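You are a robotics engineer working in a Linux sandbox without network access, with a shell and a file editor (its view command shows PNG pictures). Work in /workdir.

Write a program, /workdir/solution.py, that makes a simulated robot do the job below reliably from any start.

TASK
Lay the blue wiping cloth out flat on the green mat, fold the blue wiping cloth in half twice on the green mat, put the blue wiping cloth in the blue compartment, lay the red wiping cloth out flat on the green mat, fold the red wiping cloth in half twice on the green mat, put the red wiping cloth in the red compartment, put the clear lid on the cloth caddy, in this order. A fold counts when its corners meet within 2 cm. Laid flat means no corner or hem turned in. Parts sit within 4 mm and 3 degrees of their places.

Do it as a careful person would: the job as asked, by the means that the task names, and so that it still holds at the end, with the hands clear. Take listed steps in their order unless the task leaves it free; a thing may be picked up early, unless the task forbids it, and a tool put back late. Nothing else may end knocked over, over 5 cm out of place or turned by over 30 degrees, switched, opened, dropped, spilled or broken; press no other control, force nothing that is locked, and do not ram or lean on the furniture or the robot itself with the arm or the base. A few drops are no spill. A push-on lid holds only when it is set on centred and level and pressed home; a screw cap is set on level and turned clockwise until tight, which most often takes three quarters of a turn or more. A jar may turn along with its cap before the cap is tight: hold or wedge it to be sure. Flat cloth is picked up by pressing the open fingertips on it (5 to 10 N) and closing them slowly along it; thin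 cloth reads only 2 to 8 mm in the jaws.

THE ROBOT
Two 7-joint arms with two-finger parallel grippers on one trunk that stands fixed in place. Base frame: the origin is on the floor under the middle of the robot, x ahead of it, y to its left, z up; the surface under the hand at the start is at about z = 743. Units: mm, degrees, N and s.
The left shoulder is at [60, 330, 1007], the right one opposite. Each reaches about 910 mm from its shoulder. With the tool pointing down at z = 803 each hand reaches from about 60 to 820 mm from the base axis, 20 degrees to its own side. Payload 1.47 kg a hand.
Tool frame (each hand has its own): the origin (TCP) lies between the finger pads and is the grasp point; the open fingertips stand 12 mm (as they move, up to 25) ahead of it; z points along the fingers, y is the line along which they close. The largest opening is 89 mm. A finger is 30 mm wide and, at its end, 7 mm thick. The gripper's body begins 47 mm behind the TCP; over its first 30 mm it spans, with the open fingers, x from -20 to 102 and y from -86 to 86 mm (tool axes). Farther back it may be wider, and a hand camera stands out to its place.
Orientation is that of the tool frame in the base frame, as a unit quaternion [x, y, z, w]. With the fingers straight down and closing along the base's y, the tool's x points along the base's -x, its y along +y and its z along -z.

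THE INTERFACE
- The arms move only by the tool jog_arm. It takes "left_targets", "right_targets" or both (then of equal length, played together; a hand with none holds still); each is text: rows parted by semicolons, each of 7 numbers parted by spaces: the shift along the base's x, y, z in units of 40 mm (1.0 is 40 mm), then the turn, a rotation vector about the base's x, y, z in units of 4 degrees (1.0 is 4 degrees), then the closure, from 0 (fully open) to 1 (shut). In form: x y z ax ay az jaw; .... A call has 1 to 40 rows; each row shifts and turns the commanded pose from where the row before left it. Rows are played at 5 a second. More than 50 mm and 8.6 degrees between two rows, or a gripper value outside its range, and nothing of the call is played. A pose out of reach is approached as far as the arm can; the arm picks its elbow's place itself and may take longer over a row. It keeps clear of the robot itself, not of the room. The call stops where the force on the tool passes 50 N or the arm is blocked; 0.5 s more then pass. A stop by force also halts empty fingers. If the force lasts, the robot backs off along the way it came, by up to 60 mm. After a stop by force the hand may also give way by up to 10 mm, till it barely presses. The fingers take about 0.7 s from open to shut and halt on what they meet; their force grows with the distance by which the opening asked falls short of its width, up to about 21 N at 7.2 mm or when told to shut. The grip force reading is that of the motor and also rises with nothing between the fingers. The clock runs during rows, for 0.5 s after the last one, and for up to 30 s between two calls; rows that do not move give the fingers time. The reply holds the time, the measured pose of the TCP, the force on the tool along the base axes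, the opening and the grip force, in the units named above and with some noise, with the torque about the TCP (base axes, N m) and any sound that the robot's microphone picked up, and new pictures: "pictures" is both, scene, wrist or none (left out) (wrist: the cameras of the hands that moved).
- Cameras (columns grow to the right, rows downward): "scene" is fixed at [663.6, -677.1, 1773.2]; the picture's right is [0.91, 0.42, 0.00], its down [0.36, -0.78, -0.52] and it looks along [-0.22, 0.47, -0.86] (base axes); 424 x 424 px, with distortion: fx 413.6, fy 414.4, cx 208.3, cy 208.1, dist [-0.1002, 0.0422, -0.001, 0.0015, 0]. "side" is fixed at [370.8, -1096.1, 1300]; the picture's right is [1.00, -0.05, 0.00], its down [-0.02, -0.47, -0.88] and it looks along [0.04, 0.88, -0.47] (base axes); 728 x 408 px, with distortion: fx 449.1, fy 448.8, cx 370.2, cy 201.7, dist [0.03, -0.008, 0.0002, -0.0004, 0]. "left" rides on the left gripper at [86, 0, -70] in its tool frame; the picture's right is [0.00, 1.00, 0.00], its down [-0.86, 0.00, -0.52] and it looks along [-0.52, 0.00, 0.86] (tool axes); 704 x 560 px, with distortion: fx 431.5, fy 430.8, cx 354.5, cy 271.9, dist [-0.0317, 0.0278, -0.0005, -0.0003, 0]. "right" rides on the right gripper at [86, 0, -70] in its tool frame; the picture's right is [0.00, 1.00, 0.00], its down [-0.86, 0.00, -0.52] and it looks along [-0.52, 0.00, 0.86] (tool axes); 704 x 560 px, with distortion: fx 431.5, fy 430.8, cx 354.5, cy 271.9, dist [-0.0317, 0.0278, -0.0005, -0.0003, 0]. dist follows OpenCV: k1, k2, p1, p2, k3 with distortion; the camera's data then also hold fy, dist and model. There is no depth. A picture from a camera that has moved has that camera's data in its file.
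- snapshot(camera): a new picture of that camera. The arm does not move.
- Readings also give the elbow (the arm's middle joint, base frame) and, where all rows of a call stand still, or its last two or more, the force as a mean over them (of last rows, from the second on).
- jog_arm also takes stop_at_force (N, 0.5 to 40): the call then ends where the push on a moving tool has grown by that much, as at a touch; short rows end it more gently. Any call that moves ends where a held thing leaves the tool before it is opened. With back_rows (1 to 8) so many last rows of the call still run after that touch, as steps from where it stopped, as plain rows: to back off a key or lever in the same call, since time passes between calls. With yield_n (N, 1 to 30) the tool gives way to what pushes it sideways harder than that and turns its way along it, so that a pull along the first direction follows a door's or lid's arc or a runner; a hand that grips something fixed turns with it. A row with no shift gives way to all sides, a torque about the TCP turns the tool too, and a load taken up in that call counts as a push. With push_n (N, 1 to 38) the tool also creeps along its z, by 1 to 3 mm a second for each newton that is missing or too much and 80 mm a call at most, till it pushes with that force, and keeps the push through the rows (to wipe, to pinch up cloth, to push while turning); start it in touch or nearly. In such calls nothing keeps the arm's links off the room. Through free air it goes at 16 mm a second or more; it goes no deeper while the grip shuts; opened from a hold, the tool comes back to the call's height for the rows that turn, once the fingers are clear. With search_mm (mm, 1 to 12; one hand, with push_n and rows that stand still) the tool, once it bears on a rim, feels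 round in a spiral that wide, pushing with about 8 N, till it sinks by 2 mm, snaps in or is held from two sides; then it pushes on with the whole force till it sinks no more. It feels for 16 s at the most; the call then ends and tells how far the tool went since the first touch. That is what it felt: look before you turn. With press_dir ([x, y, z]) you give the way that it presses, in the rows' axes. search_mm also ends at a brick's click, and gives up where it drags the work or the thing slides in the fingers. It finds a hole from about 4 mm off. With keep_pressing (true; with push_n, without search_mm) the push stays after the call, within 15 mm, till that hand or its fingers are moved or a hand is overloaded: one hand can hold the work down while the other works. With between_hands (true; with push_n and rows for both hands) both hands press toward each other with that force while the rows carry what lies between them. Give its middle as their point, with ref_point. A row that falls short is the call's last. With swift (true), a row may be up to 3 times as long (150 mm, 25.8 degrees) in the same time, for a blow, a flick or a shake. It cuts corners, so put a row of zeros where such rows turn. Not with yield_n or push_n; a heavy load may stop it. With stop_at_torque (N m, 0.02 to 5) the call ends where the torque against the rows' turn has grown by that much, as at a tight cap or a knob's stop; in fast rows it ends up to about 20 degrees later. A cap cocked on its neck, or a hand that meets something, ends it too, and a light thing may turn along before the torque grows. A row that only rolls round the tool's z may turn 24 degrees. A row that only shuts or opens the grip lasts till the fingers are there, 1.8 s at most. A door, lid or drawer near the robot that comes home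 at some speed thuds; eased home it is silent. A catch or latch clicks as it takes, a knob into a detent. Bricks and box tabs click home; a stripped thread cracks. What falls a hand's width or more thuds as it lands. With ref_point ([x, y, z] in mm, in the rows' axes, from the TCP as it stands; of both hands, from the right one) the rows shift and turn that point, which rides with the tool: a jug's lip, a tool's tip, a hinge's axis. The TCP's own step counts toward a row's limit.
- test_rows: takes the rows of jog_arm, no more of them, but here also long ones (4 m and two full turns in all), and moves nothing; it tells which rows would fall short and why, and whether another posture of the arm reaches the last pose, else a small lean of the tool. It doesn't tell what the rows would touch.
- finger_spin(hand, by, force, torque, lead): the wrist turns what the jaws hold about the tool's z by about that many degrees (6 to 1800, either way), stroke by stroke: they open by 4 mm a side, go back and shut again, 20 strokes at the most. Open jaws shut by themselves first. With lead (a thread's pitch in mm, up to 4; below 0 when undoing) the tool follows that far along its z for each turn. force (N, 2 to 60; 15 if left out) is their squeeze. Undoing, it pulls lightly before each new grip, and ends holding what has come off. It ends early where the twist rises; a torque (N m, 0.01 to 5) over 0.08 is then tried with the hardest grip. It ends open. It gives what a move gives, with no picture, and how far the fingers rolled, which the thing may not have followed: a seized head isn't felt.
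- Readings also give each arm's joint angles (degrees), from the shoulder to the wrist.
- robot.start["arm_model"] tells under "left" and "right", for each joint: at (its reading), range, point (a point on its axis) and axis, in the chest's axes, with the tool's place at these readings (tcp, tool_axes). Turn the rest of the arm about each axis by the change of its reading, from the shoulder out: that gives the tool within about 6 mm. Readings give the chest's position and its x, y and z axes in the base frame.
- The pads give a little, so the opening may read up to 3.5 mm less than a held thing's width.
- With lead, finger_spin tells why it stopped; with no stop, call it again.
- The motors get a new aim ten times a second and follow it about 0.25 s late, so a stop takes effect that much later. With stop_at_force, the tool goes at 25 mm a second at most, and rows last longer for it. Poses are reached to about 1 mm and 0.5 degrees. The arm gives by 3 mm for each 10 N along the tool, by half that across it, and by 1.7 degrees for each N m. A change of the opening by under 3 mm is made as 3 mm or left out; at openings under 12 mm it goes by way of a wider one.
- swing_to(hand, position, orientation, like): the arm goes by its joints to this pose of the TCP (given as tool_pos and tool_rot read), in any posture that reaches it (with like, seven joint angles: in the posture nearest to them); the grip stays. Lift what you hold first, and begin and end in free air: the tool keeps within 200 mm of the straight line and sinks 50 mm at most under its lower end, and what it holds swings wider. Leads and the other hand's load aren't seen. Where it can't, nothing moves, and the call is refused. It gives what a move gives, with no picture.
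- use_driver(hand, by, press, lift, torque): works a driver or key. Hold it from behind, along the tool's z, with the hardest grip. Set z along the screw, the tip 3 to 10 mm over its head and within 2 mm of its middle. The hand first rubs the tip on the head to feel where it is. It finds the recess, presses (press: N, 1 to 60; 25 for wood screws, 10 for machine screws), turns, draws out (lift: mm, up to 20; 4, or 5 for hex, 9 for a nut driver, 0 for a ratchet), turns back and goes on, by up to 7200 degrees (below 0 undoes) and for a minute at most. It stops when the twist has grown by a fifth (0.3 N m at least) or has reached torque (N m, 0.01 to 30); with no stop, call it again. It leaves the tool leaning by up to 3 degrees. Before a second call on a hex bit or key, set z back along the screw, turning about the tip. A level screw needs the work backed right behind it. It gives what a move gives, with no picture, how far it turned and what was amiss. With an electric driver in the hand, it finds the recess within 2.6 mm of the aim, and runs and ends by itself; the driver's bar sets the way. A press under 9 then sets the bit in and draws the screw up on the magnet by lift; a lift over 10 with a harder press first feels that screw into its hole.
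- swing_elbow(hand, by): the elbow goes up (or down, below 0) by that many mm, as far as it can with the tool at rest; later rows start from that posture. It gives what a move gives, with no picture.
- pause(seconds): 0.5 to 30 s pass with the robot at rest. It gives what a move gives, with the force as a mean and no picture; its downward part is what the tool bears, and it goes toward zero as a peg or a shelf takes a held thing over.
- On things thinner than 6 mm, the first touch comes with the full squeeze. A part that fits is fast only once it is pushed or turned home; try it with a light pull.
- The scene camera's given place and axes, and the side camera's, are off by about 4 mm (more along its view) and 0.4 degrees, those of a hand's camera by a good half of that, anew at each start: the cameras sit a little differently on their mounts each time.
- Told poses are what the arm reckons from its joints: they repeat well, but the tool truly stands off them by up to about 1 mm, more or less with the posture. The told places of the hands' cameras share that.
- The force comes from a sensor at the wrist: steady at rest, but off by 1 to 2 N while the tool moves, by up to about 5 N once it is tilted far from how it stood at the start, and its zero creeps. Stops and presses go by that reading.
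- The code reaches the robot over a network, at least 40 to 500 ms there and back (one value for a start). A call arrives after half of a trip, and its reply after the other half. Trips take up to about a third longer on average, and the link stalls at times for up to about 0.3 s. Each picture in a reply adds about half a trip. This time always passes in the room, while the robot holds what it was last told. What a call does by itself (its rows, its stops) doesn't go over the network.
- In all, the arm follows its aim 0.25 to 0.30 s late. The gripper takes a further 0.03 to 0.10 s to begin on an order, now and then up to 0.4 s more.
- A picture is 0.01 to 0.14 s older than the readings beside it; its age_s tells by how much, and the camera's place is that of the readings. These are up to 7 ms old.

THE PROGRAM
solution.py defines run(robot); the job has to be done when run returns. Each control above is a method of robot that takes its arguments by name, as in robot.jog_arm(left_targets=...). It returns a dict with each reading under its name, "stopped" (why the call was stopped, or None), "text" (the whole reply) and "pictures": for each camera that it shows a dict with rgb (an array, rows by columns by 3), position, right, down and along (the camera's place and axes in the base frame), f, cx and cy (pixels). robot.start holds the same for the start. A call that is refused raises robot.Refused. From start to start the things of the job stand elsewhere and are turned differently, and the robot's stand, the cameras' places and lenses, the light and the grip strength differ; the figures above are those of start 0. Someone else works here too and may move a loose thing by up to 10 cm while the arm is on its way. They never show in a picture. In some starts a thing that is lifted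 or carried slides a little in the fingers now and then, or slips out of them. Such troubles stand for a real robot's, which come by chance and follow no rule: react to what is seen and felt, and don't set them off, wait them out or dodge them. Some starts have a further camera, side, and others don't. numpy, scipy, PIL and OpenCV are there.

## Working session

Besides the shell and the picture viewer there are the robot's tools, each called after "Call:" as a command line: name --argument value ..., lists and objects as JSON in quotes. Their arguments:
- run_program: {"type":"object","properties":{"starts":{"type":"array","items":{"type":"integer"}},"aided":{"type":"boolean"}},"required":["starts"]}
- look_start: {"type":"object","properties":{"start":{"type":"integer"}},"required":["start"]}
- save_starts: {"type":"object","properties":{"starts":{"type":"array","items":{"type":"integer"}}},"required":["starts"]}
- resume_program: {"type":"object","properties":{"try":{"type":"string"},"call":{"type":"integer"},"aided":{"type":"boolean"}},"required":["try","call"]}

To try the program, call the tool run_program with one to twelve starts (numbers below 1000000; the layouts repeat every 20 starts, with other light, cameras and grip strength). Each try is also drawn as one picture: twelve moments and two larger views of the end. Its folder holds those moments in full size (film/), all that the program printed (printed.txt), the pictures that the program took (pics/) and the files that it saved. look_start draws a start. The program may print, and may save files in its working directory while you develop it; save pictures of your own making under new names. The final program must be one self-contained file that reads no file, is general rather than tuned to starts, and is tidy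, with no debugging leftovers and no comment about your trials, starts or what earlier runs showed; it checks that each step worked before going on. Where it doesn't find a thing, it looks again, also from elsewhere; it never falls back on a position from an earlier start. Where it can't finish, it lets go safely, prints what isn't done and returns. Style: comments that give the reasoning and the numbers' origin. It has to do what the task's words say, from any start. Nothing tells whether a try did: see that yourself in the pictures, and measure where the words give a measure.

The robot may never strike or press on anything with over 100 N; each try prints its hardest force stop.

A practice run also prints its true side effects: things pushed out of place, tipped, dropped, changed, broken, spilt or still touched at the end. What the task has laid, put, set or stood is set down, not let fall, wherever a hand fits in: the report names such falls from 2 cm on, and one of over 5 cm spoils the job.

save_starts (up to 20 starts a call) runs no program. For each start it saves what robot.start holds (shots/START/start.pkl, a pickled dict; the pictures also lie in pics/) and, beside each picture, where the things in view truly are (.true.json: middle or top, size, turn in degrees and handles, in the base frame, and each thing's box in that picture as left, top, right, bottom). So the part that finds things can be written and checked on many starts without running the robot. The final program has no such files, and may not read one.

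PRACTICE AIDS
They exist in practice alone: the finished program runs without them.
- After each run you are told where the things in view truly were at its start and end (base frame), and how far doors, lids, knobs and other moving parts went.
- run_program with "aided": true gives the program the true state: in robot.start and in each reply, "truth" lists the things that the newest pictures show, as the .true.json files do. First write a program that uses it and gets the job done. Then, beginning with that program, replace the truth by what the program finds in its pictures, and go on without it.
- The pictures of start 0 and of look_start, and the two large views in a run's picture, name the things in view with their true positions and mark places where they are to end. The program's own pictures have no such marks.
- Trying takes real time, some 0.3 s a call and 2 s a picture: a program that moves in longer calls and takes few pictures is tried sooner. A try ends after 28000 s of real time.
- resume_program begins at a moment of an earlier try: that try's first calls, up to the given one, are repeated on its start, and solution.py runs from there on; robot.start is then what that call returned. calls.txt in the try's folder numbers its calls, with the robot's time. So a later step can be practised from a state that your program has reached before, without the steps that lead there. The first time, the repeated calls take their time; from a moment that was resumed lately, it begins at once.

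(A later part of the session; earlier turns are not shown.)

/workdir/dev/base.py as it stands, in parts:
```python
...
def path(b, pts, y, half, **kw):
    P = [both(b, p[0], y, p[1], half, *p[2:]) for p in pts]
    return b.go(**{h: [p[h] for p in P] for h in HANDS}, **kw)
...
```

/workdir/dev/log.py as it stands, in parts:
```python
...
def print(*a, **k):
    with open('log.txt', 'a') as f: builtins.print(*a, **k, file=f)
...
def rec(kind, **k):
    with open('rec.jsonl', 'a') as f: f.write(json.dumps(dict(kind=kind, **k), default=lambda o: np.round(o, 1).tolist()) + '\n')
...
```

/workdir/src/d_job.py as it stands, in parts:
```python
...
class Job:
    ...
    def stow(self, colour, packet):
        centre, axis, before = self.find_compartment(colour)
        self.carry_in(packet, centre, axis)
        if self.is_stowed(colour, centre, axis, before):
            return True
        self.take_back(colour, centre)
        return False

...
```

Call:
run_program --starts '[1,7,9,11,12,16,18,19,22,25,30,33]' --aided true

```text
start 1: the program ran to its end; ended at 857 s after 333 calls; force stops 0; side effects: none; picture: runs/053_start1/film.png
truly, at the start (base frame, mm): blue wiping cloth middle [406.0, 331.0, 759.0], its own corners [[426.0, 430.0, 741.0], [394.0, 341.0, 741.0], [334.0, 267.0, 741.0], [490.0, 344.0, 743.0]], 27% lying open; green mat top [489.0, 45.0, 743.0], turned -90.0 degrees; blue compartment top [393.0, -260.0, 744.0], turned -90.0 degrees; red wiping cloth middle [675.0, 355.0, 761.0], its own corners [[596.0, 407.0, 753.0], [653.0, 348.0, 742.0], [639.0, 307.0, 741.0], [724.0, 436.0, 741.0]], 23% lying open; red compartment top [574.0, -260.0, 744.0], turned -90.0 degrees; clear lid middle [556.0, -461.0, 758.0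], turned -90.0 degrees; cloth caddy middle [484.0, -260.0, 765.0], turned -90.0 degrees
truly, at the end (base frame, mm): blue wiping cloth middle [488.0, 44.0, 746.0], its own corners [[630.0, 175.0, 746.0], [616.0, -82.0, 752.0], [348.0, -90.0, 744.0], [358.0, 177.0, 744.0]], 96% lying open; green mat top [489.0, 45.0, 743.0], turned -90.0 degrees; blue compartment top [393.0, -260.0, 744.0], turned -90.0 degrees; red wiping cloth middle [675.0, 355.0, 761.0], its own corners [[596.0, 407.0, 753.0], [653.0, 348.0, 742.0], [639.0, 307.0, 741.0], [724.0, 436.0, 741.0]], 23% lying open; red compartment top [574.0, -260.0, 744.0], turned -90.0 degrees; clear lid middle [556.0, -461.0, 758.0], turned -90.0 degrees; cloth caddy middle [484.0, -260.0, 765.0], turned -90.0 degrees

start 7: the program ran to its end; ended at 752 s after 307 calls; force stops 0; side effects: wiper blue is still touched; picture: runs/053_start7/film.png
truly, at the start (base frame, mm): blue wiping cloth middle [336.0, 349.0, 760.0], its own corners [[332.0, 459.0, 741.0], [321.0, 357.0, 741.0], [281.0, 287.0, 741.0], [446.0, 354.0, 743.0]], 29% lying open; green mat top [439.0, 45.0, 743.0], turned -90.0 degrees; blue compartment top [343.0, -260.0, 744.0], turned -90.0 degrees; red wiping cloth middle [640.0, 343.0, 760.0], its own corners [[547.0, 361.0, 747.0], [606.0, 327.0, 741.0], [631.0, 277.0, 756.0], [641.0, 456.0, 741.0]], 26% lying open; red compartment top [524.0, -260.0, 744.0], turned -90.0 degrees; clear lid middle [463.0, -496.0, 758.0], turned -100.0 degrees; cloth caddy middle [434.0, -260.0, 765.0], turned -90.0 degrees
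truly, at the end (base frame, mm): blue wiping cloth middle [350.0, 246.0, 752.0], its own corners [[354.0, 362.0, 742.0], [315.0, 235.0, 747.0], [328.0, 88.0, 749.0], [389.0, 225.0, 744.0]], 38% lying open; green mat top [439.0, 45.0, 743.0], turned -90.0 degrees; blue compartment top [343.0, -260.0, 744.0], turned -90.0 degrees; red wiping cloth middle [640.0, 343.0, 760.0], its own corners [[547.0, 361.0, 747.0], [606.0, 327.0, 741.0], [631.0, 277.0, 756.0], [641.0, 456.0, 741.0]], 26% lying open; red compartment top [524.0, -260.0, 744.0], turned -90.0 degrees; clear lid middle [463.0, -496.0, 758.0], turned -100.0 degrees; cloth caddy middle [434.0, -260.0, 765.0], turned -90.0 degrees

start 9: the program ran to its end; ended at 830 s after 279 calls; force stops 0; side effects: wiper blue is still touched; picture: runs/053_start9/film.png
truly, at the start (base frame, mm): blue wiping cloth middle [399.0, 304.0, 759.0], its own corners [[400.0, 412.0, 741.0], [376.0, 311.0, 741.0], [351.0, 237.0, 741.0], [498.0, 325.0, 744.0]], 27% lying open; green mat top [489.0, -5.0, 743.0], turned -90.0 degrees; blue compartment top [393.0, -310.0, 744.0], turned -90.0 degrees; red wiping cloth middle [669.0, 304.0, 760.0], its own corners [[585.0, 366.0, 759.0], [635.0, 308.0, 741.0], [641.0, 241.0, 754.0], [706.0, 395.0, 741.0]], 28% lying open; red compartment top [574.0, -310.0, 744.0], turned -90.0 degrees; clear lid middle [491.0, -554.0, 758.0], turned -83.0 degrees; cloth caddy middle [484.0, -310.0, 765.0], turned -90.0 degrees
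truly, at the end (base frame, mm): blue wiping cloth middle [198.0, -10.0, 894.0], its own corners [[199.0, 133.0, 984.0], [202.0, -132.0, 996.0], [208.0, -151.0, 765.0], [209.0, 109.0, 773.0]], 10% lying open; green mat top [489.0, -5.0, 743.0], turned -90.0 degrees; blue compartment top [393.0, -310.0, 744.0], turned -90.0 degrees; red wiping cloth middle [669.0, 304.0, 760.0], its own corners [[585.0, 366.0, 759.0], [635.0, 308.0, 741.0], [641.0, 241.0, 754.0], [706.0, 395.0, 741.0]], 28% lying open; red compartment top [574.0, -310.0, 744.0], turned -90.0 degrees; clear lid middle [491.0, -554.0, 758.0], turned -83.0 degrees; cloth caddy middle [484.0, -310.0, 765.0], turned -90.0 degrees

start 11: the program ran to its end; ended at 707 s after 274 calls; force stops 1, the hardest at 50 N; side effects: wiper blue is still touched; picture: runs/053_start11/film.png
truly, at the start (base frame, mm): blue wiping cloth middle [379.0, 371.0, 758.0], its own corners [[341.0, 481.0, 747.0], [337.0, 370.0, 741.0], [363.0, 247.0, 741.0], [463.0, 410.0, 743.0]], 30% lying open; green mat top [439.0, 45.0, 743.0], turned -90.0 degrees; blue compartment top [343.0, -260.0, 744.0], turned -90.0 degrees; red wiping cloth middle [605.0, 366.0, 761.0], its own corners [[526.0, 390.0, 753.0], [572.0, 359.0, 741.0], [576.0, 305.0, 756.0], [637.0, 462.0, 741.0]], 24% lying open; red compartment top [524.0, -260.0, 744.0], turned -90.0 degrees; clear lid middle [423.0, -494.0, 758.0], turned -99.0 degrees; cloth caddy middle [434.0, -260.0, 765.0], turned -90.0 degrees
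truly, at the end (base frame, mm): blue wiping cloth middle [337.0, 212.0, 751.0], its own corners [[360.0, 187.0, 744.0], [335.0, 355.0, 759.0], [318.0, 91.0, 767.0], [315.0, 109.0, 752.0]], 26% lying open; green mat top [439.0, 45.0, 743.0], turned -90.0 degrees; blue compartment top [343.0, -260.0, 744.0], turned -90.0 degrees; red wiping cloth middle [605.0, 366.0, 761.0], its own corners [[526.0, 390.0, 753.0], [572.0, 359.0, 741.0], [576.0, 305.0, 756.0], [637.0, 462.0, 741.0]], 24% lying open; red compartment top [524.0, -260.0, 744.0], turned -90.0 degrees; clear lid middle [423.0, -494.0, 758.0], turned -99.0 degrees; cloth caddy middle [434.0, -260.0, 765.0], turned -90.0 degrees

start 12: the program ran to its end; ended at 764 s after 299 calls; force stops 0; side effects: wiper blue is still touched; picture: runs/053_start12/film.png
truly, at the start (base frame, mm): blue wiping cloth middle [376.0, 362.0, 759.0], its own corners [[345.0, 463.0, 741.0], [335.0, 367.0, 741.0], [344.0, 269.0, 744.0], [462.0, 399.0, 741.0]], 30% lying open; green mat top [439.0, 145.0, 743.0], turned -90.0 degrees; blue compartment top [344.0, -160.0, 744.0], turned -90.0 degrees; red wiping cloth middle [606.0, 490.0, 761.0], its own corners [[511.0, 478.0, 768.0], [571.0, 473.0, 741.0], [582.0, 427.0, 772.0], [568.0, 596.0, 741.0]], 26% lying open; red compartment top [525.0, -160.0, 744.0], turned -90.0 degrees; clear lid middle [500.0, -418.0, 758.0], turned -88.0 degrees; cloth caddy middle [434.0, -160.0, 765.0], turned -90.0 degrees
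truly, at the end (base frame, mm): blue wiping cloth middle [193.0, 107.0, 905.0], its own corners [[214.0, -18.0, 772.0], [236.0, 224.0, 799.0], [185.0, 249.0, 998.0], [195.0, -2.0, 984.0]], 13% lying open; green mat top [439.0, 145.0, 743.0], turned -90.0 degrees; blue compartment top [344.0, -160.0, 744.0], turned -90.0 degrees; red wiping cloth middle [606.0, 490.0, 761.0], its own corners [[511.0, 478.0, 768.0], [571.0, 473.0, 741.0], [582.0, 427.0, 772.0], [568.0, 596.0, 741.0]], 26% lying open; red compartment top [525.0, -160.0, 744.0], turned -90.0 degrees; clear lid middle [500.0, -418.0, 758.0], turned -88.0 degrees; cloth caddy middle [434.0, -160.0, 765.0], turned -90.0 degrees

start 16: the program ran to its end; ended at 734 s after 284 calls; force stops 0; side effects: wiper blue is still touched; picture: runs/053_start16/film.png
truly, at the start (base frame, mm): blue wiping cloth middle [390.0, 420.0, 757.0], its own corners [[317.0, 509.0, 741.0], [359.0, 420.0, 741.0], [389.0, 344.0, 741.0], [464.0, 494.0, 743.0]], 29% lying open; green mat top [489.0, 95.0, 743.0], turned -90.0 degrees; blue compartment top [394.0, -210.0, 744.0], turned -90.0 degrees; red wiping cloth middle [712.0, 400.0, 761.0], its own corners [[623.0, 394.0, 752.0], [681.0, 401.0, 741.0], [689.0, 332.0, 744.0], [735.0, 514.0, 741.0]], 24% lying open; red compartment top [575.0, -210.0, 744.0], turned -90.0 degrees; clear lid middle [560.0, -444.0, 758.0], turned 82.0 degrees; cloth caddy middle [484.0, -210.0, 765.0], turned -90.0 degrees
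truly, at the end (base frame, mm): blue wiping cloth middle [188.0, 83.0, 914.0], its own corners [[186.0, 272.0, 939.0], [177.0, 89.0, 808.0], [180.0, -98.0, 952.0], [182.0, 78.0, 818.0]], 16% lying open; green mat top [489.0, 95.0, 743.0], turned -90.0 degrees; blue compartment top [394.0, -210.0, 744.0], turned -90.0 degrees; red wiping cloth middle [712.0, 400.0, 761.0], its own corners [[623.0, 394.0, 752.0], [681.0, 401.0, 741.0], [689.0, 332.0, 744.0], [735.0, 514.0, 741.0]], 24% lying open; red compartment top [575.0, -210.0, 744.0], turned -90.0 degrees; clear lid middle [560.0, -444.0, 758.0], turned 82.0 degrees; cloth caddy middle [484.0, -210.0, 765.0], turned -90.0 degrees

start 18: the program ran to its end; ended at 706 s after 287 calls; force stops 0; side effects: wiper blue is still touched; picture: runs/053_start18/film.png
truly, at the start (base frame, mm): blue wiping cloth middle [370.0, 269.0, 760.0], its own corners [[350.0, 374.0, 741.0], [355.0, 271.0, 741.0], [321.0, 217.0, 741.0], [471.0, 305.0, 743.0]], 28% lying open; green mat top [489.0, -5.0, 743.0], turned -90.0 degrees; blue compartment top [393.0, -310.0, 744.0], turned -90.0 degrees; red wiping cloth middle [699.0, 309.0, 760.0], its own corners [[618.0, 362.0, 774.0], [673.0, 319.0, 741.0], [656.0, 252.0, 748.0], [759.0, 389.0, 741.0]], 27% lying open; red compartment top [574.0, -310.0, 744.0], turned -90.0 degrees; clear lid middle [614.0, -548.0, 758.0], turned -97.0 degrees; cloth caddy middle [484.0, -310.0, 765.0], turned -90.0 degrees
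truly, at the end (base frame, mm): blue wiping cloth middle [479.0, 6.0, 748.0], its own corners [[364.0, -115.0, 747.0], [588.0, -89.0, 756.0], [607.0, 16.0, 747.0], [411.0, 106.0, 744.0]], 65% lying open; green mat top [489.0, -5.0, 743.0], turned -90.0 degrees; blue compartment top [393.0, -310.0, 744.0], turned -90.0 degrees; red wiping cloth middle [699.0, 309.0, 760.0], its own corners [[618.0, 362.0, 774.0], [673.0, 319.0, 741.0], [656.0, 252.0, 748.0], [759.0, 389.0, 741.0]], 27% lying open; red compartment top [574.0, -310.0, 744.0], turned -90.0 degrees; clear lid middle [614.0, -548.0, 758.0], turned -97.0 degrees; cloth caddy middle [484.0, -310.0, 765.0], turned -90.0 degrees

start 19: the program ran to its end; ended at 827 s after 350 calls; force stops 0; side effects: wiper red is still touched; picture: runs/053_start19/film.png
truly, at the start (base frame, mm): blue wiping cloth middle [351.0, 221.0, 759.0], its own corners [[334.0, 325.0, 741.0], [318.0, 223.0, 741.0], [297.0, 175.0, 742.0], [459.0, 231.0, 742.0]], 27% lying open; green mat top [489.0, -5.0, 743.0], turned -90.0 degrees; blue compartment top [393.0, -310.0, 744.0], turned -90.0 degrees; red wiping cloth middle [662.0, 308.0, 758.0], its own corners [[592.0, 370.0, 762.0], [645.0, 312.0, 741.0], [617.0, 254.0, 757.0], [711.0, 404.0, 741.0]], 28% lying open; red compartment top [574.0, -310.0, 744.0], turned -90.0 degrees; clear lid middle [492.0, -539.0, 758.0], turned 83.0 degrees; cloth caddy middle [484.0, -310.0, 765.0], turned -90.0 degrees
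truly, at the end (base frame, mm): blue wiping cloth middle [386.0, -306.0, 748.0], its own corners [[316.0, -246.0, 757.0], [322.0, -241.0, 752.0], [317.0, -243.0, 751.0], [335.0, -256.0, 746.0]], 26% lying open; green mat top [489.0, -5.0, 743.0], turned -90.0 degrees; blue compartment top [393.0, -310.0, 744.0], turned -90.0 degrees; red wiping cloth middle [498.0, 65.0, 756.0], its own corners [[555.0, 84.0, 757.0], [369.0, 77.0, 769.0], [525.0, 111.0, 753.0], [512.0, 33.0, 744.0]], 31% lying open; red compartment top [574.0, -310.0, 744.0], turned -90.0 degrees; clear lid middle [492.0, -539.0, 758.0], turned 83.0 degrees; cloth caddy middle [484.0, -310.0, 765.0], turned -90.0 degrees

start 22: the program ran to its end; ended at 701 s after 314 calls; force stops 2, the hardest at 50 N; side effects: wiper blue is still touched; picture: runs/053_start22/film.png
truly, at the start (base frame, mm): blue wiping cloth middle [317.0, 279.0, 758.0], its own corners [[283.0, 380.0, 743.0], [291.0, 293.0, 741.0], [276.0, 185.0, 744.0], [418.0, 328.0, 742.0]], 30% lying open; green mat top [439.0, 45.0, 743.0], turned -90.0 degrees; blue compartment top [343.0, -260.0, 744.0], turned -90.0 degrees; red wiping cloth middle [605.0, 362.0, 760.0], its own corners [[525.0, 429.0, 749.0], [582.0, 366.0, 741.0], [586.0, 322.0, 747.0], [673.0, 443.0, 741.0]], 28% lying open; red compartment top [524.0, -260.0, 744.0], turned -90.0 degrees; clear lid middle [533.0, -492.0, 758.0], turned -95.0 degrees; cloth caddy middle [434.0, -260.0, 765.0], turned -90.0 degrees
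truly, at the end (base frame, mm): blue wiping cloth middle [340.0, 282.0, 750.0], its own corners [[363.0, 457.0, 746.0], [323.0, 297.0, 741.0], [302.0, 91.0, 745.0], [377.0, 288.0, 748.0]], 35% lying open; green mat top [439.0, 45.0, 743.0], turned -90.0 degrees; blue compartment top [343.0, -260.0, 744.0], turned -90.0 degrees; red wiping cloth middle [605.0, 362.0, 760.0], its own corners [[525.0, 429.0, 749.0], [582.0, 366.0, 741.0], [586.0, 322.0, 747.0], [673.0, 443.0, 741.0]], 28% lying open; red compartment top [524.0, -260.0, 744.0], turned -90.0 degrees; clear lid middle [533.0, -492.0, 758.0], turned -95.0 degrees; cloth caddy middle [434.0, -260.0, 765.0], turned -90.0 degrees

start 25: the program ran to its end; ended at 769 s after 333 calls; force stops 0; side effects: none; picture: runs/053_start25/film.png
truly, at the start (base frame, mm): blue wiping cloth middle [346.0, 195.0, 759.0], its own corners [[327.0, 291.0, 742.0], [310.0, 200.0, 741.0], [291.0, 136.0, 754.0], [440.0, 225.0, 741.0]], 27% lying open; green mat top [439.0, -55.0, 743.0], turned -90.0 degrees; blue compartment top [343.0, -360.0, 744.0], turned -90.0 degrees; red wiping cloth middle [567.0, 252.0, 757.0], its own corners [[482.0, 272.0, 756.0], [549.0, 259.0, 741.0], [542.0, 180.0, 754.0], [548.0, 350.0, 741.0]], 28% lying open; red compartment top [524.0, -360.0, 744.0], turned -90.0 degrees; clear lid middle [407.0, -617.0, 758.0], turned -91.0 degrees; cloth caddy middle [434.0, -360.0, 765.0], turned -90.0 degrees
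truly, at the end (base frame, mm): blue wiping cloth middle [419.0, -29.0, 752.0], its own corners [[556.0, -2.0, 745.0], [424.0, -189.0, 744.0], [486.0, -66.0, 747.0], [409.0, 79.0, 744.0]], 48% lying open; green mat top [439.0, -55.0, 743.0], turned -90.0 degrees; blue compartment top [343.0, -360.0, 744.0], turned -90.0 degrees; red wiping cloth middle [567.0, 252.0, 757.0], its own corners [[482.0, 272.0, 756.0], [549.0, 259.0, 741.0], [542.0, 180.0, 754.0], [548.0, 350.0, 741.0]], 28% lying open; red compartment top [524.0, -360.0, 744.0], turned -90.0 degrees; clear lid middle [407.0, -617.0, 758.0], turned -91.0 degrees; cloth caddy middle [434.0, -360.0, 765.0], turned -90.0 degrees

start 30: the program ran to its end; ended at 899 s after 336 calls; force stops 0; side effects: wiper blue is still touched; picture: runs/053_start30/film.png
truly, at the start (base frame, mm): blue wiping cloth middle [311.0, 320.0, 757.0], its own corners [[320.0, 428.0, 741.0], [300.0, 332.0, 741.0], [241.0, 261.0, 759.0], [418.0, 326.0, 743.0]], 30% lying open; green mat top [439.0, 45.0, 743.0], turned -90.0 degrees; blue compartment top [344.0, -260.0, 744.0], turned -90.0 degrees; red wiping cloth middle [644.0, 337.0, 759.0], its own corners [[559.0, 356.0, 755.0], [622.0, 344.0, 741.0], [608.0, 284.0, 764.0], [675.0, 451.0, 741.0]], 29% lying open; red compartment top [525.0, -260.0, 744.0], turned -90.0 degrees; clear lid middle [431.0, -496.0, 758.0], turned -82.0 degrees; cloth caddy middle [434.0, -260.0, 765.0], turned -90.0 degrees
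truly, at the end (base frame, mm): blue wiping cloth middle [704.0, 40.0, 894.0], its own corners [[678.0, 168.0, 759.0], [719.0, -81.0, 776.0], [702.0, -95.0, 989.0], [700.0, 180.0, 980.0]], 11% lying open; green mat top [439.0, 45.0, 743.0], turned -90.0 degrees; red wiping cloth middle [644.0, 337.0, 759.0], its own corners [[559.0, 356.0, 755.0], [622.0, 344.0, 741.0], [608.0, 284.0, 764.0], [675.0, 451.0, 741.0]], 29% lying open; clear lid middle [431.0, -496.0, 758.0], turned -82.0 degrees; cloth caddy middle [434.0, -260.0, 765.0], turned -90.0 degrees

start 33: the program ran to its end; ended at 728 s after 284 calls; force stops 0; side effects: wiper blue is still touched; picture: runs/053_start33/film.png
truly, at the start (base frame, mm): blue wiping cloth middle [333.0, 325.0, 760.0], its own corners [[310.0, 419.0, 741.0], [305.0, 341.0, 741.0], [290.0, 253.0, 752.0], [418.0, 352.0, 741.0]], 27% lying open; green mat top [439.0, 45.0, 743.0], turned -90.0 degrees; blue compartment top [343.0, -260.0, 744.0], turned -90.0 degrees; red wiping cloth middle [623.0, 329.0, 759.0], its own corners [[552.0, 368.0, 750.0], [603.0, 338.0, 741.0], [581.0, 277.0, 758.0], [660.0, 434.0, 741.0]], 29% lying open; red compartment top [524.0, -260.0, 744.0], turned -90.0 degrees; clear lid middle [474.0, -488.0, 758.0], turned -97.0 degrees; cloth caddy middle [434.0, -260.0, 765.0], turned -90.0 degrees
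truly, at the end (base frame, mm): blue wiping cloth middle [321.0, 242.0, 753.0], its own corners [[270.0, 75.0, 764.0], [334.0, 183.0, 747.0], [362.0, 313.0, 755.0], [371.0, 232.0, 741.0]], 29% lying open; green mat top [439.0, 45.0, 743.0], turned -90.0 degrees; blue compartment top [343.0, -260.0, 744.0], turned -90.0 degrees; red wiping cloth middle [623.0, 329.0, 759.0], its own corners [[552.0, 368.0, 750.0], [603.0, 338.0, 741.0], [581.0, 277.0, 758.0], [660.0, 434.0, 741.0]], 29% lying open; red compartment top [524.0, -260.0, 744.0], turned -90.0 degrees; clear lid middle [474.0, -488.0, 758.0], turned -97.0 degrees; cloth caddy middle [434.0, -260.0, 765.0], turned -90.0 degrees
```

```bash
cd /workdir; for d in runs/053_start*; do echo "== $d"; python3 - $d <<'E'
import sys,re
out=[]
for l in open(sys.argv[1]+'/log.txt'):
    l=l.rstrip()
    if '>> unfurl' in l: out.append('U@'+l.split('s')[0].strip())
    elif l.startswith('span'): out.append(l[5:])
    elif l.startswith('R hem'): m=re.search(r'back=(\d+) hstep=(\d+) way (-?1) (\S+) -> (\S+) ?(flat)?',l); out.append('H%s(%s>%s%s)'%('+' if m[3]=='1' else '-',m[4][1:],m[5][1:],'F' if m[6] else ''))
    elif l.startswith('R '): out.append('['+re.sub(r'\w+=\S+ ','',l[2:]).replace(' ','')+']')
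    elif 'Trouble' in l and 'raise' not in l or 'FellShort' in l and 'raise' not in l: out.append('<'+l[:50]+'>')
    elif 'Error' in l: out.append(l)
print(' '.join(out))
E
done
```

```text
== runs/053_start1
U@14 351 218 H+(.88>.95) H+(.95>.96) H+(.96>.93) H-(.93>.96) H+(.96>.95F) [f1[[2,6,-2],[8,4,-1]]] H-(.5>.97) H+(.97>.97) H-(.97>.97) H-(.97>.98) H-(.98>.99) H-(.99>.98) H-(.98>.98F) [f1[[10,6,-2],[10,5,-1]]] H-(.51>.48) H+(.48>.47) U@500 333 207 H+(.86>.96F) [f1[[1,6,-2],[2,-1,-3]]] [f254[[20,25,-5],[-15,-16,-4],[1,4,4],[-6,-12,5]]] U@664 U@696 214 H-(.81>.91) H-(.91>.96) H-(.96>.95)
== runs/053_start11
U@16 211 U@110 U@142 U@177 279 166 <<run_path>.Trouble: stopped in row 20 (left hand):> U@323 303 135 <<run_path>.Trouble: the hands hold the cloth too n> U@456 316 176 U@546 321 157 U@665
== runs/053_start12
U@18 U@48 309 231 H-(.71>.91) H-(.91>.94) H-(.94>.95) H-(.95>.94) H-(.94>.96) H+(.96>.96F) [f1[[-5,-6,0],[0,-11,-9]]] [f278[[-4,-35,-1],[-7,19,-1],[-5,-24,0],[15,41,2]]] U@346 336 228 H-(.49>.47) H-(.47>.5) U@481 256 U@558 U@590 311 U@664 267 168
== runs/053_start16
U@17 314 231 H+(.85>.98F) [f1[[-3,0,-3],[-2,0,-2]]] [f229[[15,-11,0],[0,3,0],[-8,6,0],[-8,1,2]]] [neat126[[48,42,-7],[43,43,0],[-41,-47,2],[-49,-37,4]]] U@200 <<run_path>.Trouble: the left hand holds no cloth> H+(.46>.57) H-(.57>.57) U@306 266 148 <<run_path>.Trouble: the hands hold the cloth too n> U@386 U@417 264 167 U@530 U@562 271 155 U@687 344
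== runs/053_start18
U@15 281 203 H+(.7>.96) H-(.96>.98F) [f1[[0,7,-2],[2,-2,-3]]] [f219[[5,-9,-2],[2,7,-2],[-2,8,0],[-5,-5,4]]] [neat36[[-18,-12,-4],[-2,4,-2],[6,8,2],[14,0,4]]] [stow42[[-18,-7,-5],[-6,4,-4],[22,-3,4],[2,5,6]][-48,70][6,0]] H+(.56>.54) H+(.54>.64) U@314 328 208 U@395 295 184 U@512 296 194 U@614 283 172
== runs/053_start19
U@16 335 207 H+(.84>.96F) [f1[[7,12,-11],[-2,7,0]]] [f283[[11,-3,-5],[-33,-18,0],[36,29,0],[-15,-7,5]]] U@174 <<run_path>.Trouble: the left hand holds no cloth> U@196 <<run_path>.Trouble: the left hand holds no cloth> U@219 <<run_path>.Trouble: the left hand holds no cloth> U@239 246 <<run_path>.FellShort: an arm fell short of its way> U@318 313 227 H+(.91>.96) H+(.96>.95) H-(.95>.97) H+(.97>.98F) [f1[[7,0,-4],[-10,-12,-3]]] [f234[[1,7,-2],[1,11,-1],[8,-22,0],[-11,5,3]]] [neat30[[8,-20,-5],[-2,8,0],[2,10,1],[-8,2,4]]] [stow24[[12,-10,-6],[-6,4,0],[0,6,0],[-6,0,6]][-70,62][-6,2]] U@634 U@662 <<run_path>.FellShort: an arm fell short of its way> U@694 <<run_path>.FellShort: an arm fell short of its way> U@725 <<run_path>.FellShort: an arm fell short of its way> U@756 <<run_path>.FellShort: an arm fell short of its way> U@786 <<run_path>.FellShort: an arm fell short of its way> U@817
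== runs/053_start22
U@14 U@43 196 H+(.38>.4) U@151 U@182 U@216 287 U@302 242 162 <<run_path>.Trouble: stopped in row 20 (left hand):> U@412 332 162 <<run_path>.Trouble: stopped in row 20 (left hand):> U@533 317 218 U@652
== runs/053_start25
U@16 258 233 H+(.79>.97F) [f1[[4,-2,-1],[1,-2,-1]]] [f222[[6,-12,-1],[0,6,-1],[0,9,0],[-8,-4,2]]] [neat46[[-22,-18,0],[22,-5,0],[-1,10,0],[0,14,1]]] U@192 365 321 U@311 U@342 U@366 U@398 222 H-(.78>.92) H-(.92>.94F) [f1[[9,-11,0],[15,-6,-5]]] <<run_path>.Trouble: the left hand holds no cloth> <<run_path>.Trouble: the left hand holds no cloth> H-(.46>.43) H-(.43>.38) U@650 U@682 248 216
== runs/053_start30
U@15 311 234 H+(.84>.99F) [f1[[3,-1,-4],[-9,-18,0]]] H-(.51>.51) H-(.51>.53) U@197 U@228 <<run_path>.Trouble: the left hand holds no cloth> H+(.32>.46) H+(.46>.44) U@309 U@343 300 224 H-(.93>.93) H-(.93>.99F) [f1[[-3,-4,-9],[15,15,-7]]] H-(.51>.98) H-(.98>.97) H-(.97>.98) H-(.98>.98) H-(.98>.99) H-(.99>.98) H-(.98>.97) H-(.97>.99) H-(.99>.98) H-(.98>.98) H-(.98>.96) H-(.96>.96) H-(.96>.98) H-(.98>.95)
== runs/053_start33
U@16 U@46 <<run_path>.Trouble: the left hand holds no cloth> U@67 <<run_path>.Trouble: the left hand holds no cloth> H+(.3>.4) U@112 334 U@182 324 212 U@287 312 203 H+(.41>.45) U@426 268 247 H-(.33>.38) U@585 250 222 U@669
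== runs/053_start7
U@14 292 230 H+(.85>.91) H-(.91>.93) H+(.93>.98F) [f1[[-3,1,-6],[-8,-9,-10]]] <<run_path>.Trouble: the right hand holds no cloth> [f254[[21,-28,0],[3,20,0],[-31,-14,0],[6,22,0]]] U@270 212 U@327 U@354 U@381 U@407 U@438 U@472 U@505 U@536 300 276 258 U@660 H-(.33>.4) U@724
== runs/053_start9
U@17 335 182 U@108 317 207 H-(.87>.97F) [f1[[-3,-4,-6],[-3,-15,-2]]] <<run_path>.Trouble: the left hand holds no cloth> H-(.48>.47) H+(.47>.47) U@351 H+(.4>.39) H+(.39>.4) U@450 U@489 U@527 U@563 U@599 U@636 294 203 H+(.74>.94) H-(.94>.94) H-(.94>.94)
```

```bash
cd /workdir; cat > dev/rr.py <<'E'
import json, glob, sys
def recs(run, kinds=None):
    out = []
    for d in sorted(glob.glob('/workdir/runs/%s_*' % run)):
        try: R = [json.loads(l) for l in open(d + '/rec.jsonl')]
        except FileNotFoundError: continue
        for r in R:
            r['d'] = d; r['s'] = d.split('_start')[1]
            if not kinds or r['kind'] in kinds: out.append(r)
    return out
def pic(r, key='pic'): return '%s/k_%02d.pkl' % (r['d'], r[key])
if __name__ == '__main__':
    for r in recs(sys.argv[1], sys.argv[2].split(',')):
        print(*[pic(r, k) for k in sys.argv[3].split(',')])
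E
R=165 PLAIN=1 python3 dev/show.py 6 300 $(python3 dev/rr.py 053 f1 pic0,pic | head -15)
```

```text
(no output)
```

View /workdir/t.png

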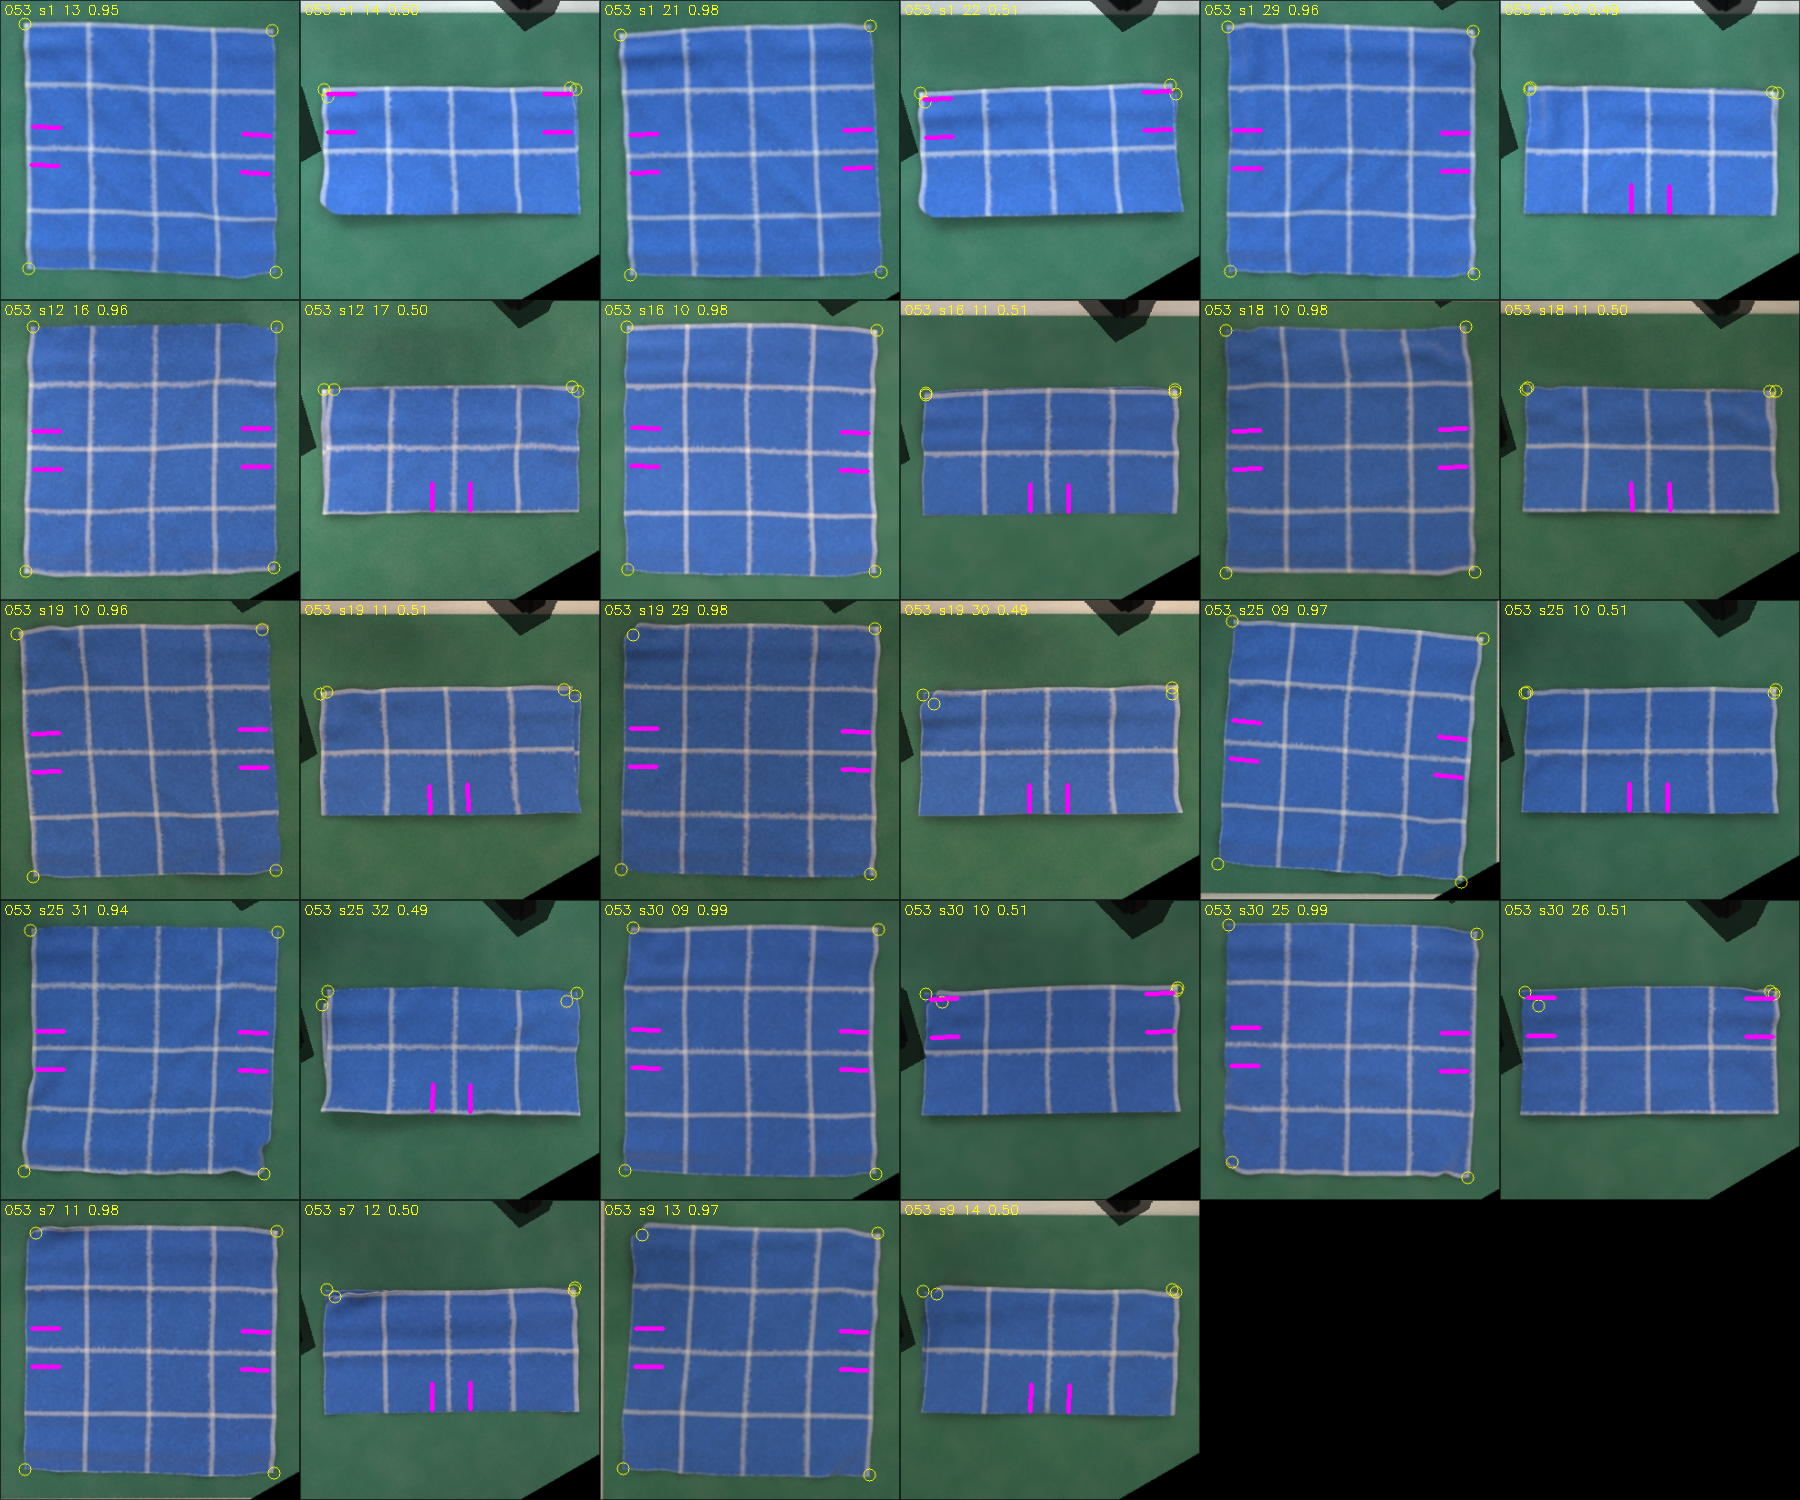

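```bash
cd /workdir; R=125 PLAIN=1 python3 dev/show.py 5 300 $(python3 dev/rr.py 053 f2,neat,stow pic); python3 - <<'E'
import sys; sys.path.insert(0,'dev')
from rr import *
import numpy as np
f=lambda k:' '.join('%d,%d,%d'%(a,b,c-743) for a,b,c in k)
for r in recs('053',['f2','neat']):
    print(r['s'],r['kind'],r.get('v'),r['F'])
    for t in ('before','hang','laid','after'):
        print('    %6s'%t,f(r[t]['k']),' '.join('%s(%d,%d,%d)w%.1f'%(h[0],v[0],v[1],v[2]-743,v[3]) for h,v in r[t]['tips'].items()))
E
grep -h -E "ridge|scoop" runs/053_*/log.txt | tr '\n' ';' | sed 's/  */ /g'
```

```text
1 f2 tail=30 lean=30 [[6.0, 2.1]]
    before 385,173,3 380,-93,4 382,-94,1 386,179,1 
      hang 418,244,30 410,194,26 430,193,8 432,236,12 l(503,212,162)w5.2 r(401,220,146)w2.8
      laid 407,119,9 392,100,2 400,103,10 428,139,1 l(503,-9,28)w5.2 r(401,-1,12)w2.8
     after 403,113,10 387,93,2 396,97,11 422,134,1 
12 f2 tail=30 lean=15 [[12.6, 1.2]]
    before 380,-4,1 380,7,10 382,275,5 377,269,5 
      hang 439,292,9 427,291,33 432,333,30 442,326,12 l(499,313,163)w3.6 r(401,321,146)w2.4
      laid 415,166,1 414,177,2 413,221,1 434,242,4 l(499,91,28)w3.6 r(401,97,12)w2.4
     after 415,167,1 414,178,2 412,221,1 434,243,4 
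16 f2 tail=30 lean=15 [[6.8, 1.6]]
    before 383,224,4 386,-50,3 384,-50,1 380,224,1 
      hang 412,285,29 416,259,26 408,264,19 408,277,19 l(497,270,150)w3.9 r(401,273,146)w5.2
      laid 389,167,3 412,156,1 396,170,1 388,171,1 l(496,47,16)w3.9 r(401,51,12)w5.7
     after 390,169,3 413,157,1 398,171,1 390,174,1 
16 neat rtail=60 deep=35 [[3.6, 2.6]]
    before 390,169,3 413,157,1 398,171,1 390,174,1 
      hang 404,312,28 417,293,13 448,298,-2 440,295,-2 r(454,301,144)w10.9
      laid 396,163,10 388,164,11 487,242,1 480,245,7 r(454,50,8)w10.9
     after 397,147,10 389,157,12 486,236,1 481,237,8 
18 f2 tail=60 lean=15 [[6.9, 1.3]]
    before 386,133,2 386,126,4 382,-140,4 384,-142,1 
      hang 413,218,18 406,220,33 405,195,26 410,196,17 l(406,199,145)w4.8 r(502,200,150)w4.0
      laid 390,69,4 388,56,7 397,53,1 394,69,2 l(407,-53,11)w4.8 r(501,-52,16)w4.0
     after 391,72,4 388,59,7 398,55,1 395,71,2 
18 neat rtail=60 deep=35 [[4.4, 1.9]]
    before 391,72,4 388,59,7 398,55,1 395,71,2 
      hang 427,219,11 434,214,21 393,191,18 414,196,7 r(453,197,142)w3.2
      laid 411,77,6 420,68,10 387,57,1 403,73,1 r(453,-51,9)w3.2
     after 411,78,6 420,69,9 387,57,1 404,74,2 
19 f2 tail=30 lean=30 [[8.6, 2.4]]
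    before 385,-147,1 380,121,12 387,133,1 383,-140,1 
      hang 410,163,23 412,199,31 473,196,-2 434,144,1 l(400,176,143)w2.4 r(499,163,162)w3.6
      laid 396,64,7 414,75,11 465,111,5 439,79,1 l(400,-45,9)w2.4 r(499,-59,28)w3.6
     after 396,64,6 414,75,11 465,111,6 440,79,1 
19 f2 tail=30 lean=30 [[7.1, 2.6]]
    before 378,131,5 385,131,1 386,-143,1 396,-131,4 
      hang 405,180,22 415,173,12 413,159,13 421,161,31 l(401,174,145)w4.1 r(500,170,151)w3.6
      laid 401,80,5 413,86,2 413,82,1 421,53,3 l(401,-48,11)w4.8 r(500,-52,16)w3.6
     after 402,81,6 414,87,2 414,83,1 421,54,3 
19 neat rtail=60 deep=35 [[4.5, 2.7]]
    before 402,81,6 414,87,2 414,83,1 421,54,3 
      hang 383,215,27 395,208,15 392,190,15 410,192,29 r(452,202,146)w4.3
      laid 378,59,12 390,66,8 384,64,7 395,37,2 r(454,-48,13)w4.1
     after 378,59,11 389,66,8 384,64,7 395,37,2 
25 f2 tail=30 lean=30 [[9.6, 1.2]]
    before 374,89,2 377,-185,2 378,-187,1 378,87,1 
      hang 395,136,30 407,122,27 400,127,16 400,128,17 l(394,122,145)w4.3 r(492,117,155)w5.3
      laid 387,17,4 402,9,1 395,27,1 395,30,2 l(395,-99,11)w4.3 r(492,-105,22)w5.3
     after 388,19,4 402,11,1 396,29,1 396,32,2 
25 neat rtail=60 deep=30 [[3.9, 2.0]]
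    before 388,19,4 402,11,1 396,29,1 396,32,2 
      hang 338,185,49 379,158,23 357,162,15 359,168,15 r(401,161,152)w3.1
      laid 327,-3,1 371,11,1 348,26,1 349,30,2 r(401,-99,9)w3.1
     after 327,-2,1 371,11,1 348,26,1 349,30,2 
7 f2 tail=30 lean=30 [[7.7, 1.9]]
    before 348,180,4 326,-81,12 319,-93,1 341,183,1 
      hang 321,247,61 356,213,45 347,222,17 352,232,20 l(431,210,163)w3.6 r(345,221,146)w3.6
      laid 318,87,3 370,76,1 351,124,1 354,125,2 l(431,-13,28)w3.6 r(345,-1,13)w4.0
     after 318,90,2 370,77,1 352,125,1 355,126,2 
 ridge 0 5.2 0.4; ridge 7 5.2 2.8; ridge 14 5.2 2.8; ridge 0 3.6 2.4; ridge 7 3.6 2.4; ridge 14 3.6 2.4; ridge 0 3.9 5.2; scoop 10.9; ridge 0 4.0 4.8; scoop 3.2; scoop 3.2; ridge 0 3.6 0.0; ridge 7 3.6 0.0; ridge 14 3.6 2.4; ridge 0 4.1 4.1; scoop 6.4; scoop 6.9; ridge 0 5.3 3.1; ridge 7 5.3 4.8; scoop 8.9; ridge 0 2.4 0.0; ridge 7 2.4 0.0; ridge 14 2.4 0.0; ridge 0 8.4 0.0; ridge 7 8.4 0.0; ridge 14 8.4 0.0; ridge 0 2.6 0.0; ridge 7 2.6 0.0; ridge 14 2.6 0.0; ridge 0 3.6 2.3; ridge 7 3.6 3.3; ridge 14 3.6 4.0; ridge 0 2.9 0.0; ridge 7 2.9 0.0; ridge 14 2.9 0.8;
```

View /workdir/t.png

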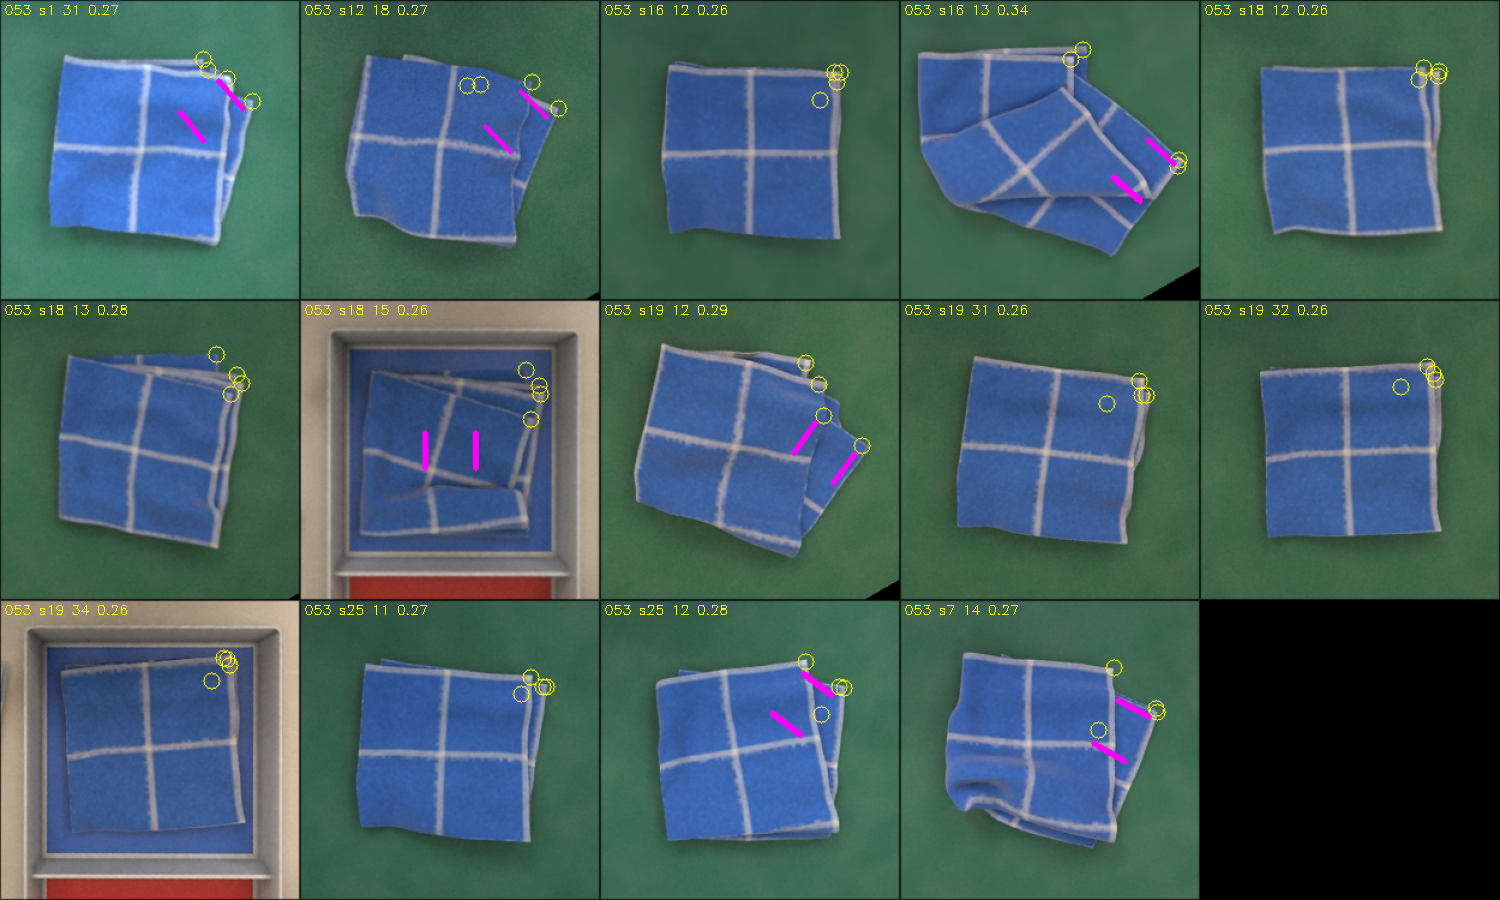

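```bash
cd /workdir
cat dev/x1.py; ls -d runs/029* runs/03[0-7]*; for r in 029; do for d in runs/${r}_*; do echo "== $d"; grep -vE 'clock|pic [0-9]|seen sides|>>' $d/log.txt | cut -c1-170; done; done; cp runs/029_*/crops.png t.png
```

```text
def run(robot):
    job, arms, hands = begin(robot, error=E17)
    V.update(lean=30, shallow=3, land=4, step=24, w=50, up=12, pa=-20, pb=-20, zb=26, inb=24, ina=18, pa0=0, tail=30, wb=60, press=10); variant()
    try:
        cloth = job.find_cloth('blue')
        ends = cloth.square()
        far, near = (ends[1] + ends[2]) / 2, (ends[0] + ends[3]) / 2
        line = unit(far - near)
        far, near = (cloth.halfway(p, line) for p in (far - 29 * line, near + 27 * line))
        line = unit(far - near); A = far + (29 - V['ina']) * line; B = near + (V['inb'] - 27) * line
        ya, yb = yaw_along('left', line), yaw_along('right', -line)
        arms.travel({'right': pose(B - 90 * line, MAT_Z + 80, yb, V['wb'], V['pb']), 'left': pose(A, TRAVEL_Z, ya, V['w'], V['pa0'])})
        hands.pinch({'left': (A, ya)}, V['w'], V['press'], MAT_Z + 1, pitch={'left': V['pa0']}, pace=6.0)
        arms.shift(['left'], (0, 0, V['up']), pitch=V['pa'])
        say(arms, 'A', _tips(arms_of(arms)))
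        arms.move({'right': [pose(B - 10 * line, MAT_Z + 70, yb, V['wb'], V['pb']), pose(B, MAT_Z + V['zb'], yb, V['wb'], V['pb'])]}, 25.0)
        peek(arms, 'B down', ['right'])
        arms.move({'right': [pose(B, MAT_Z + V['zb'], yb + 0.6 * (k % 2), w, V['pb']) for k, w in enumerate((45, 30, 20, 13, 0, 0, 0))]}, 20.0)
        peek(arms, 'B shut', ['right'])
        places = {'left': (A[0], 180.0, V['pa']), 'right': (A[0] - length(A - B), 0.0, V['pb'])}
        points = ramp(SIDE / 2 - V['w'] / 2 - 5, 12, V['shallow'])
        start = job.mat[1] + points[-1][0] + V['tail'] - 45; ways = {}; low = min(arms.pose[h][2] for h in places)
        dz = {h: arms.pose[h][2] - low for h in places}
        for h, (x, yaw, pitch) in places.items():
            t = pose((x, start), MAT_Z + points[0][1] + CLEAR + dz[h], yaw, 0.0, pitch)
            ways[h] = [changed(arms.pose[h], z=t[2]), changed(t, roll=roll_for(yaw, (0, -1), V['lean']))]
        arms.move(ways, 32.0, hold=3)
        say(arms, 'hang', _tips(arms_of(arms)))
        land = V['land'] + 5 + V['lean'] / 6; end = points[-1][0]
        points += [(end + V['tail'] * 0.7, 20), (end + V['tail'], land)]
        arms.move({h: [changed(arms.pose[h], (0, -u, 0), z=MAT_Z + z + dz[h]) for u, z in points] for h in places}, V['step'])
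        peek(arms, 'laid', ['right'])
        hands.slip_off(places, (0, -1))
        arms.move({h: changed(arms.pose[h], (60 * s, 0, 30)) for h, s in (('left', 1), ('right', -1))})
        top(job, 'end')
    except Exception: fail()
runs/029_start17
runs/030_start17
runs/031_start17
runs/032_start17
runs/033_start17
runs/034_start17
runs/035_start17
runs/036_start17
runs/037_start17
== runs/029_start17
     pinch l [501, 209] y181 w4.8 r [404, 207] y1 w2.4 F [(6.4, 5.2), (5.9, 6.6)]
160s pinched l(501,188,21)w4.8 r(404,187,22)w2.4 377,-38,7 375,-42,1 394,227,1 392,190,10 0.47
162s apex l(502,88,99)w4.8 r(405,87,100)w2.4 378,-38,6 375,-42,1 454,111,9 392,93,91 0.3
165s laid l(503,-50,11)w4.8 r(406,-50,10)w2.4 374,-41,6 373,-43,1 405,9,7 393,-43,4 0.24
167s open  375,-27,6 373,-29,1 411,26,7 395,-29,6 0.26
169s up  375,-28,6 373,-29,1 412,25,7 388,-60,19 0.27
176s end SPREAD 89 [[24, 85, -12], [-2, -1, -5]] 375,-28,6 373,-29,1 412,25,7 388,-60,19 0.27
```

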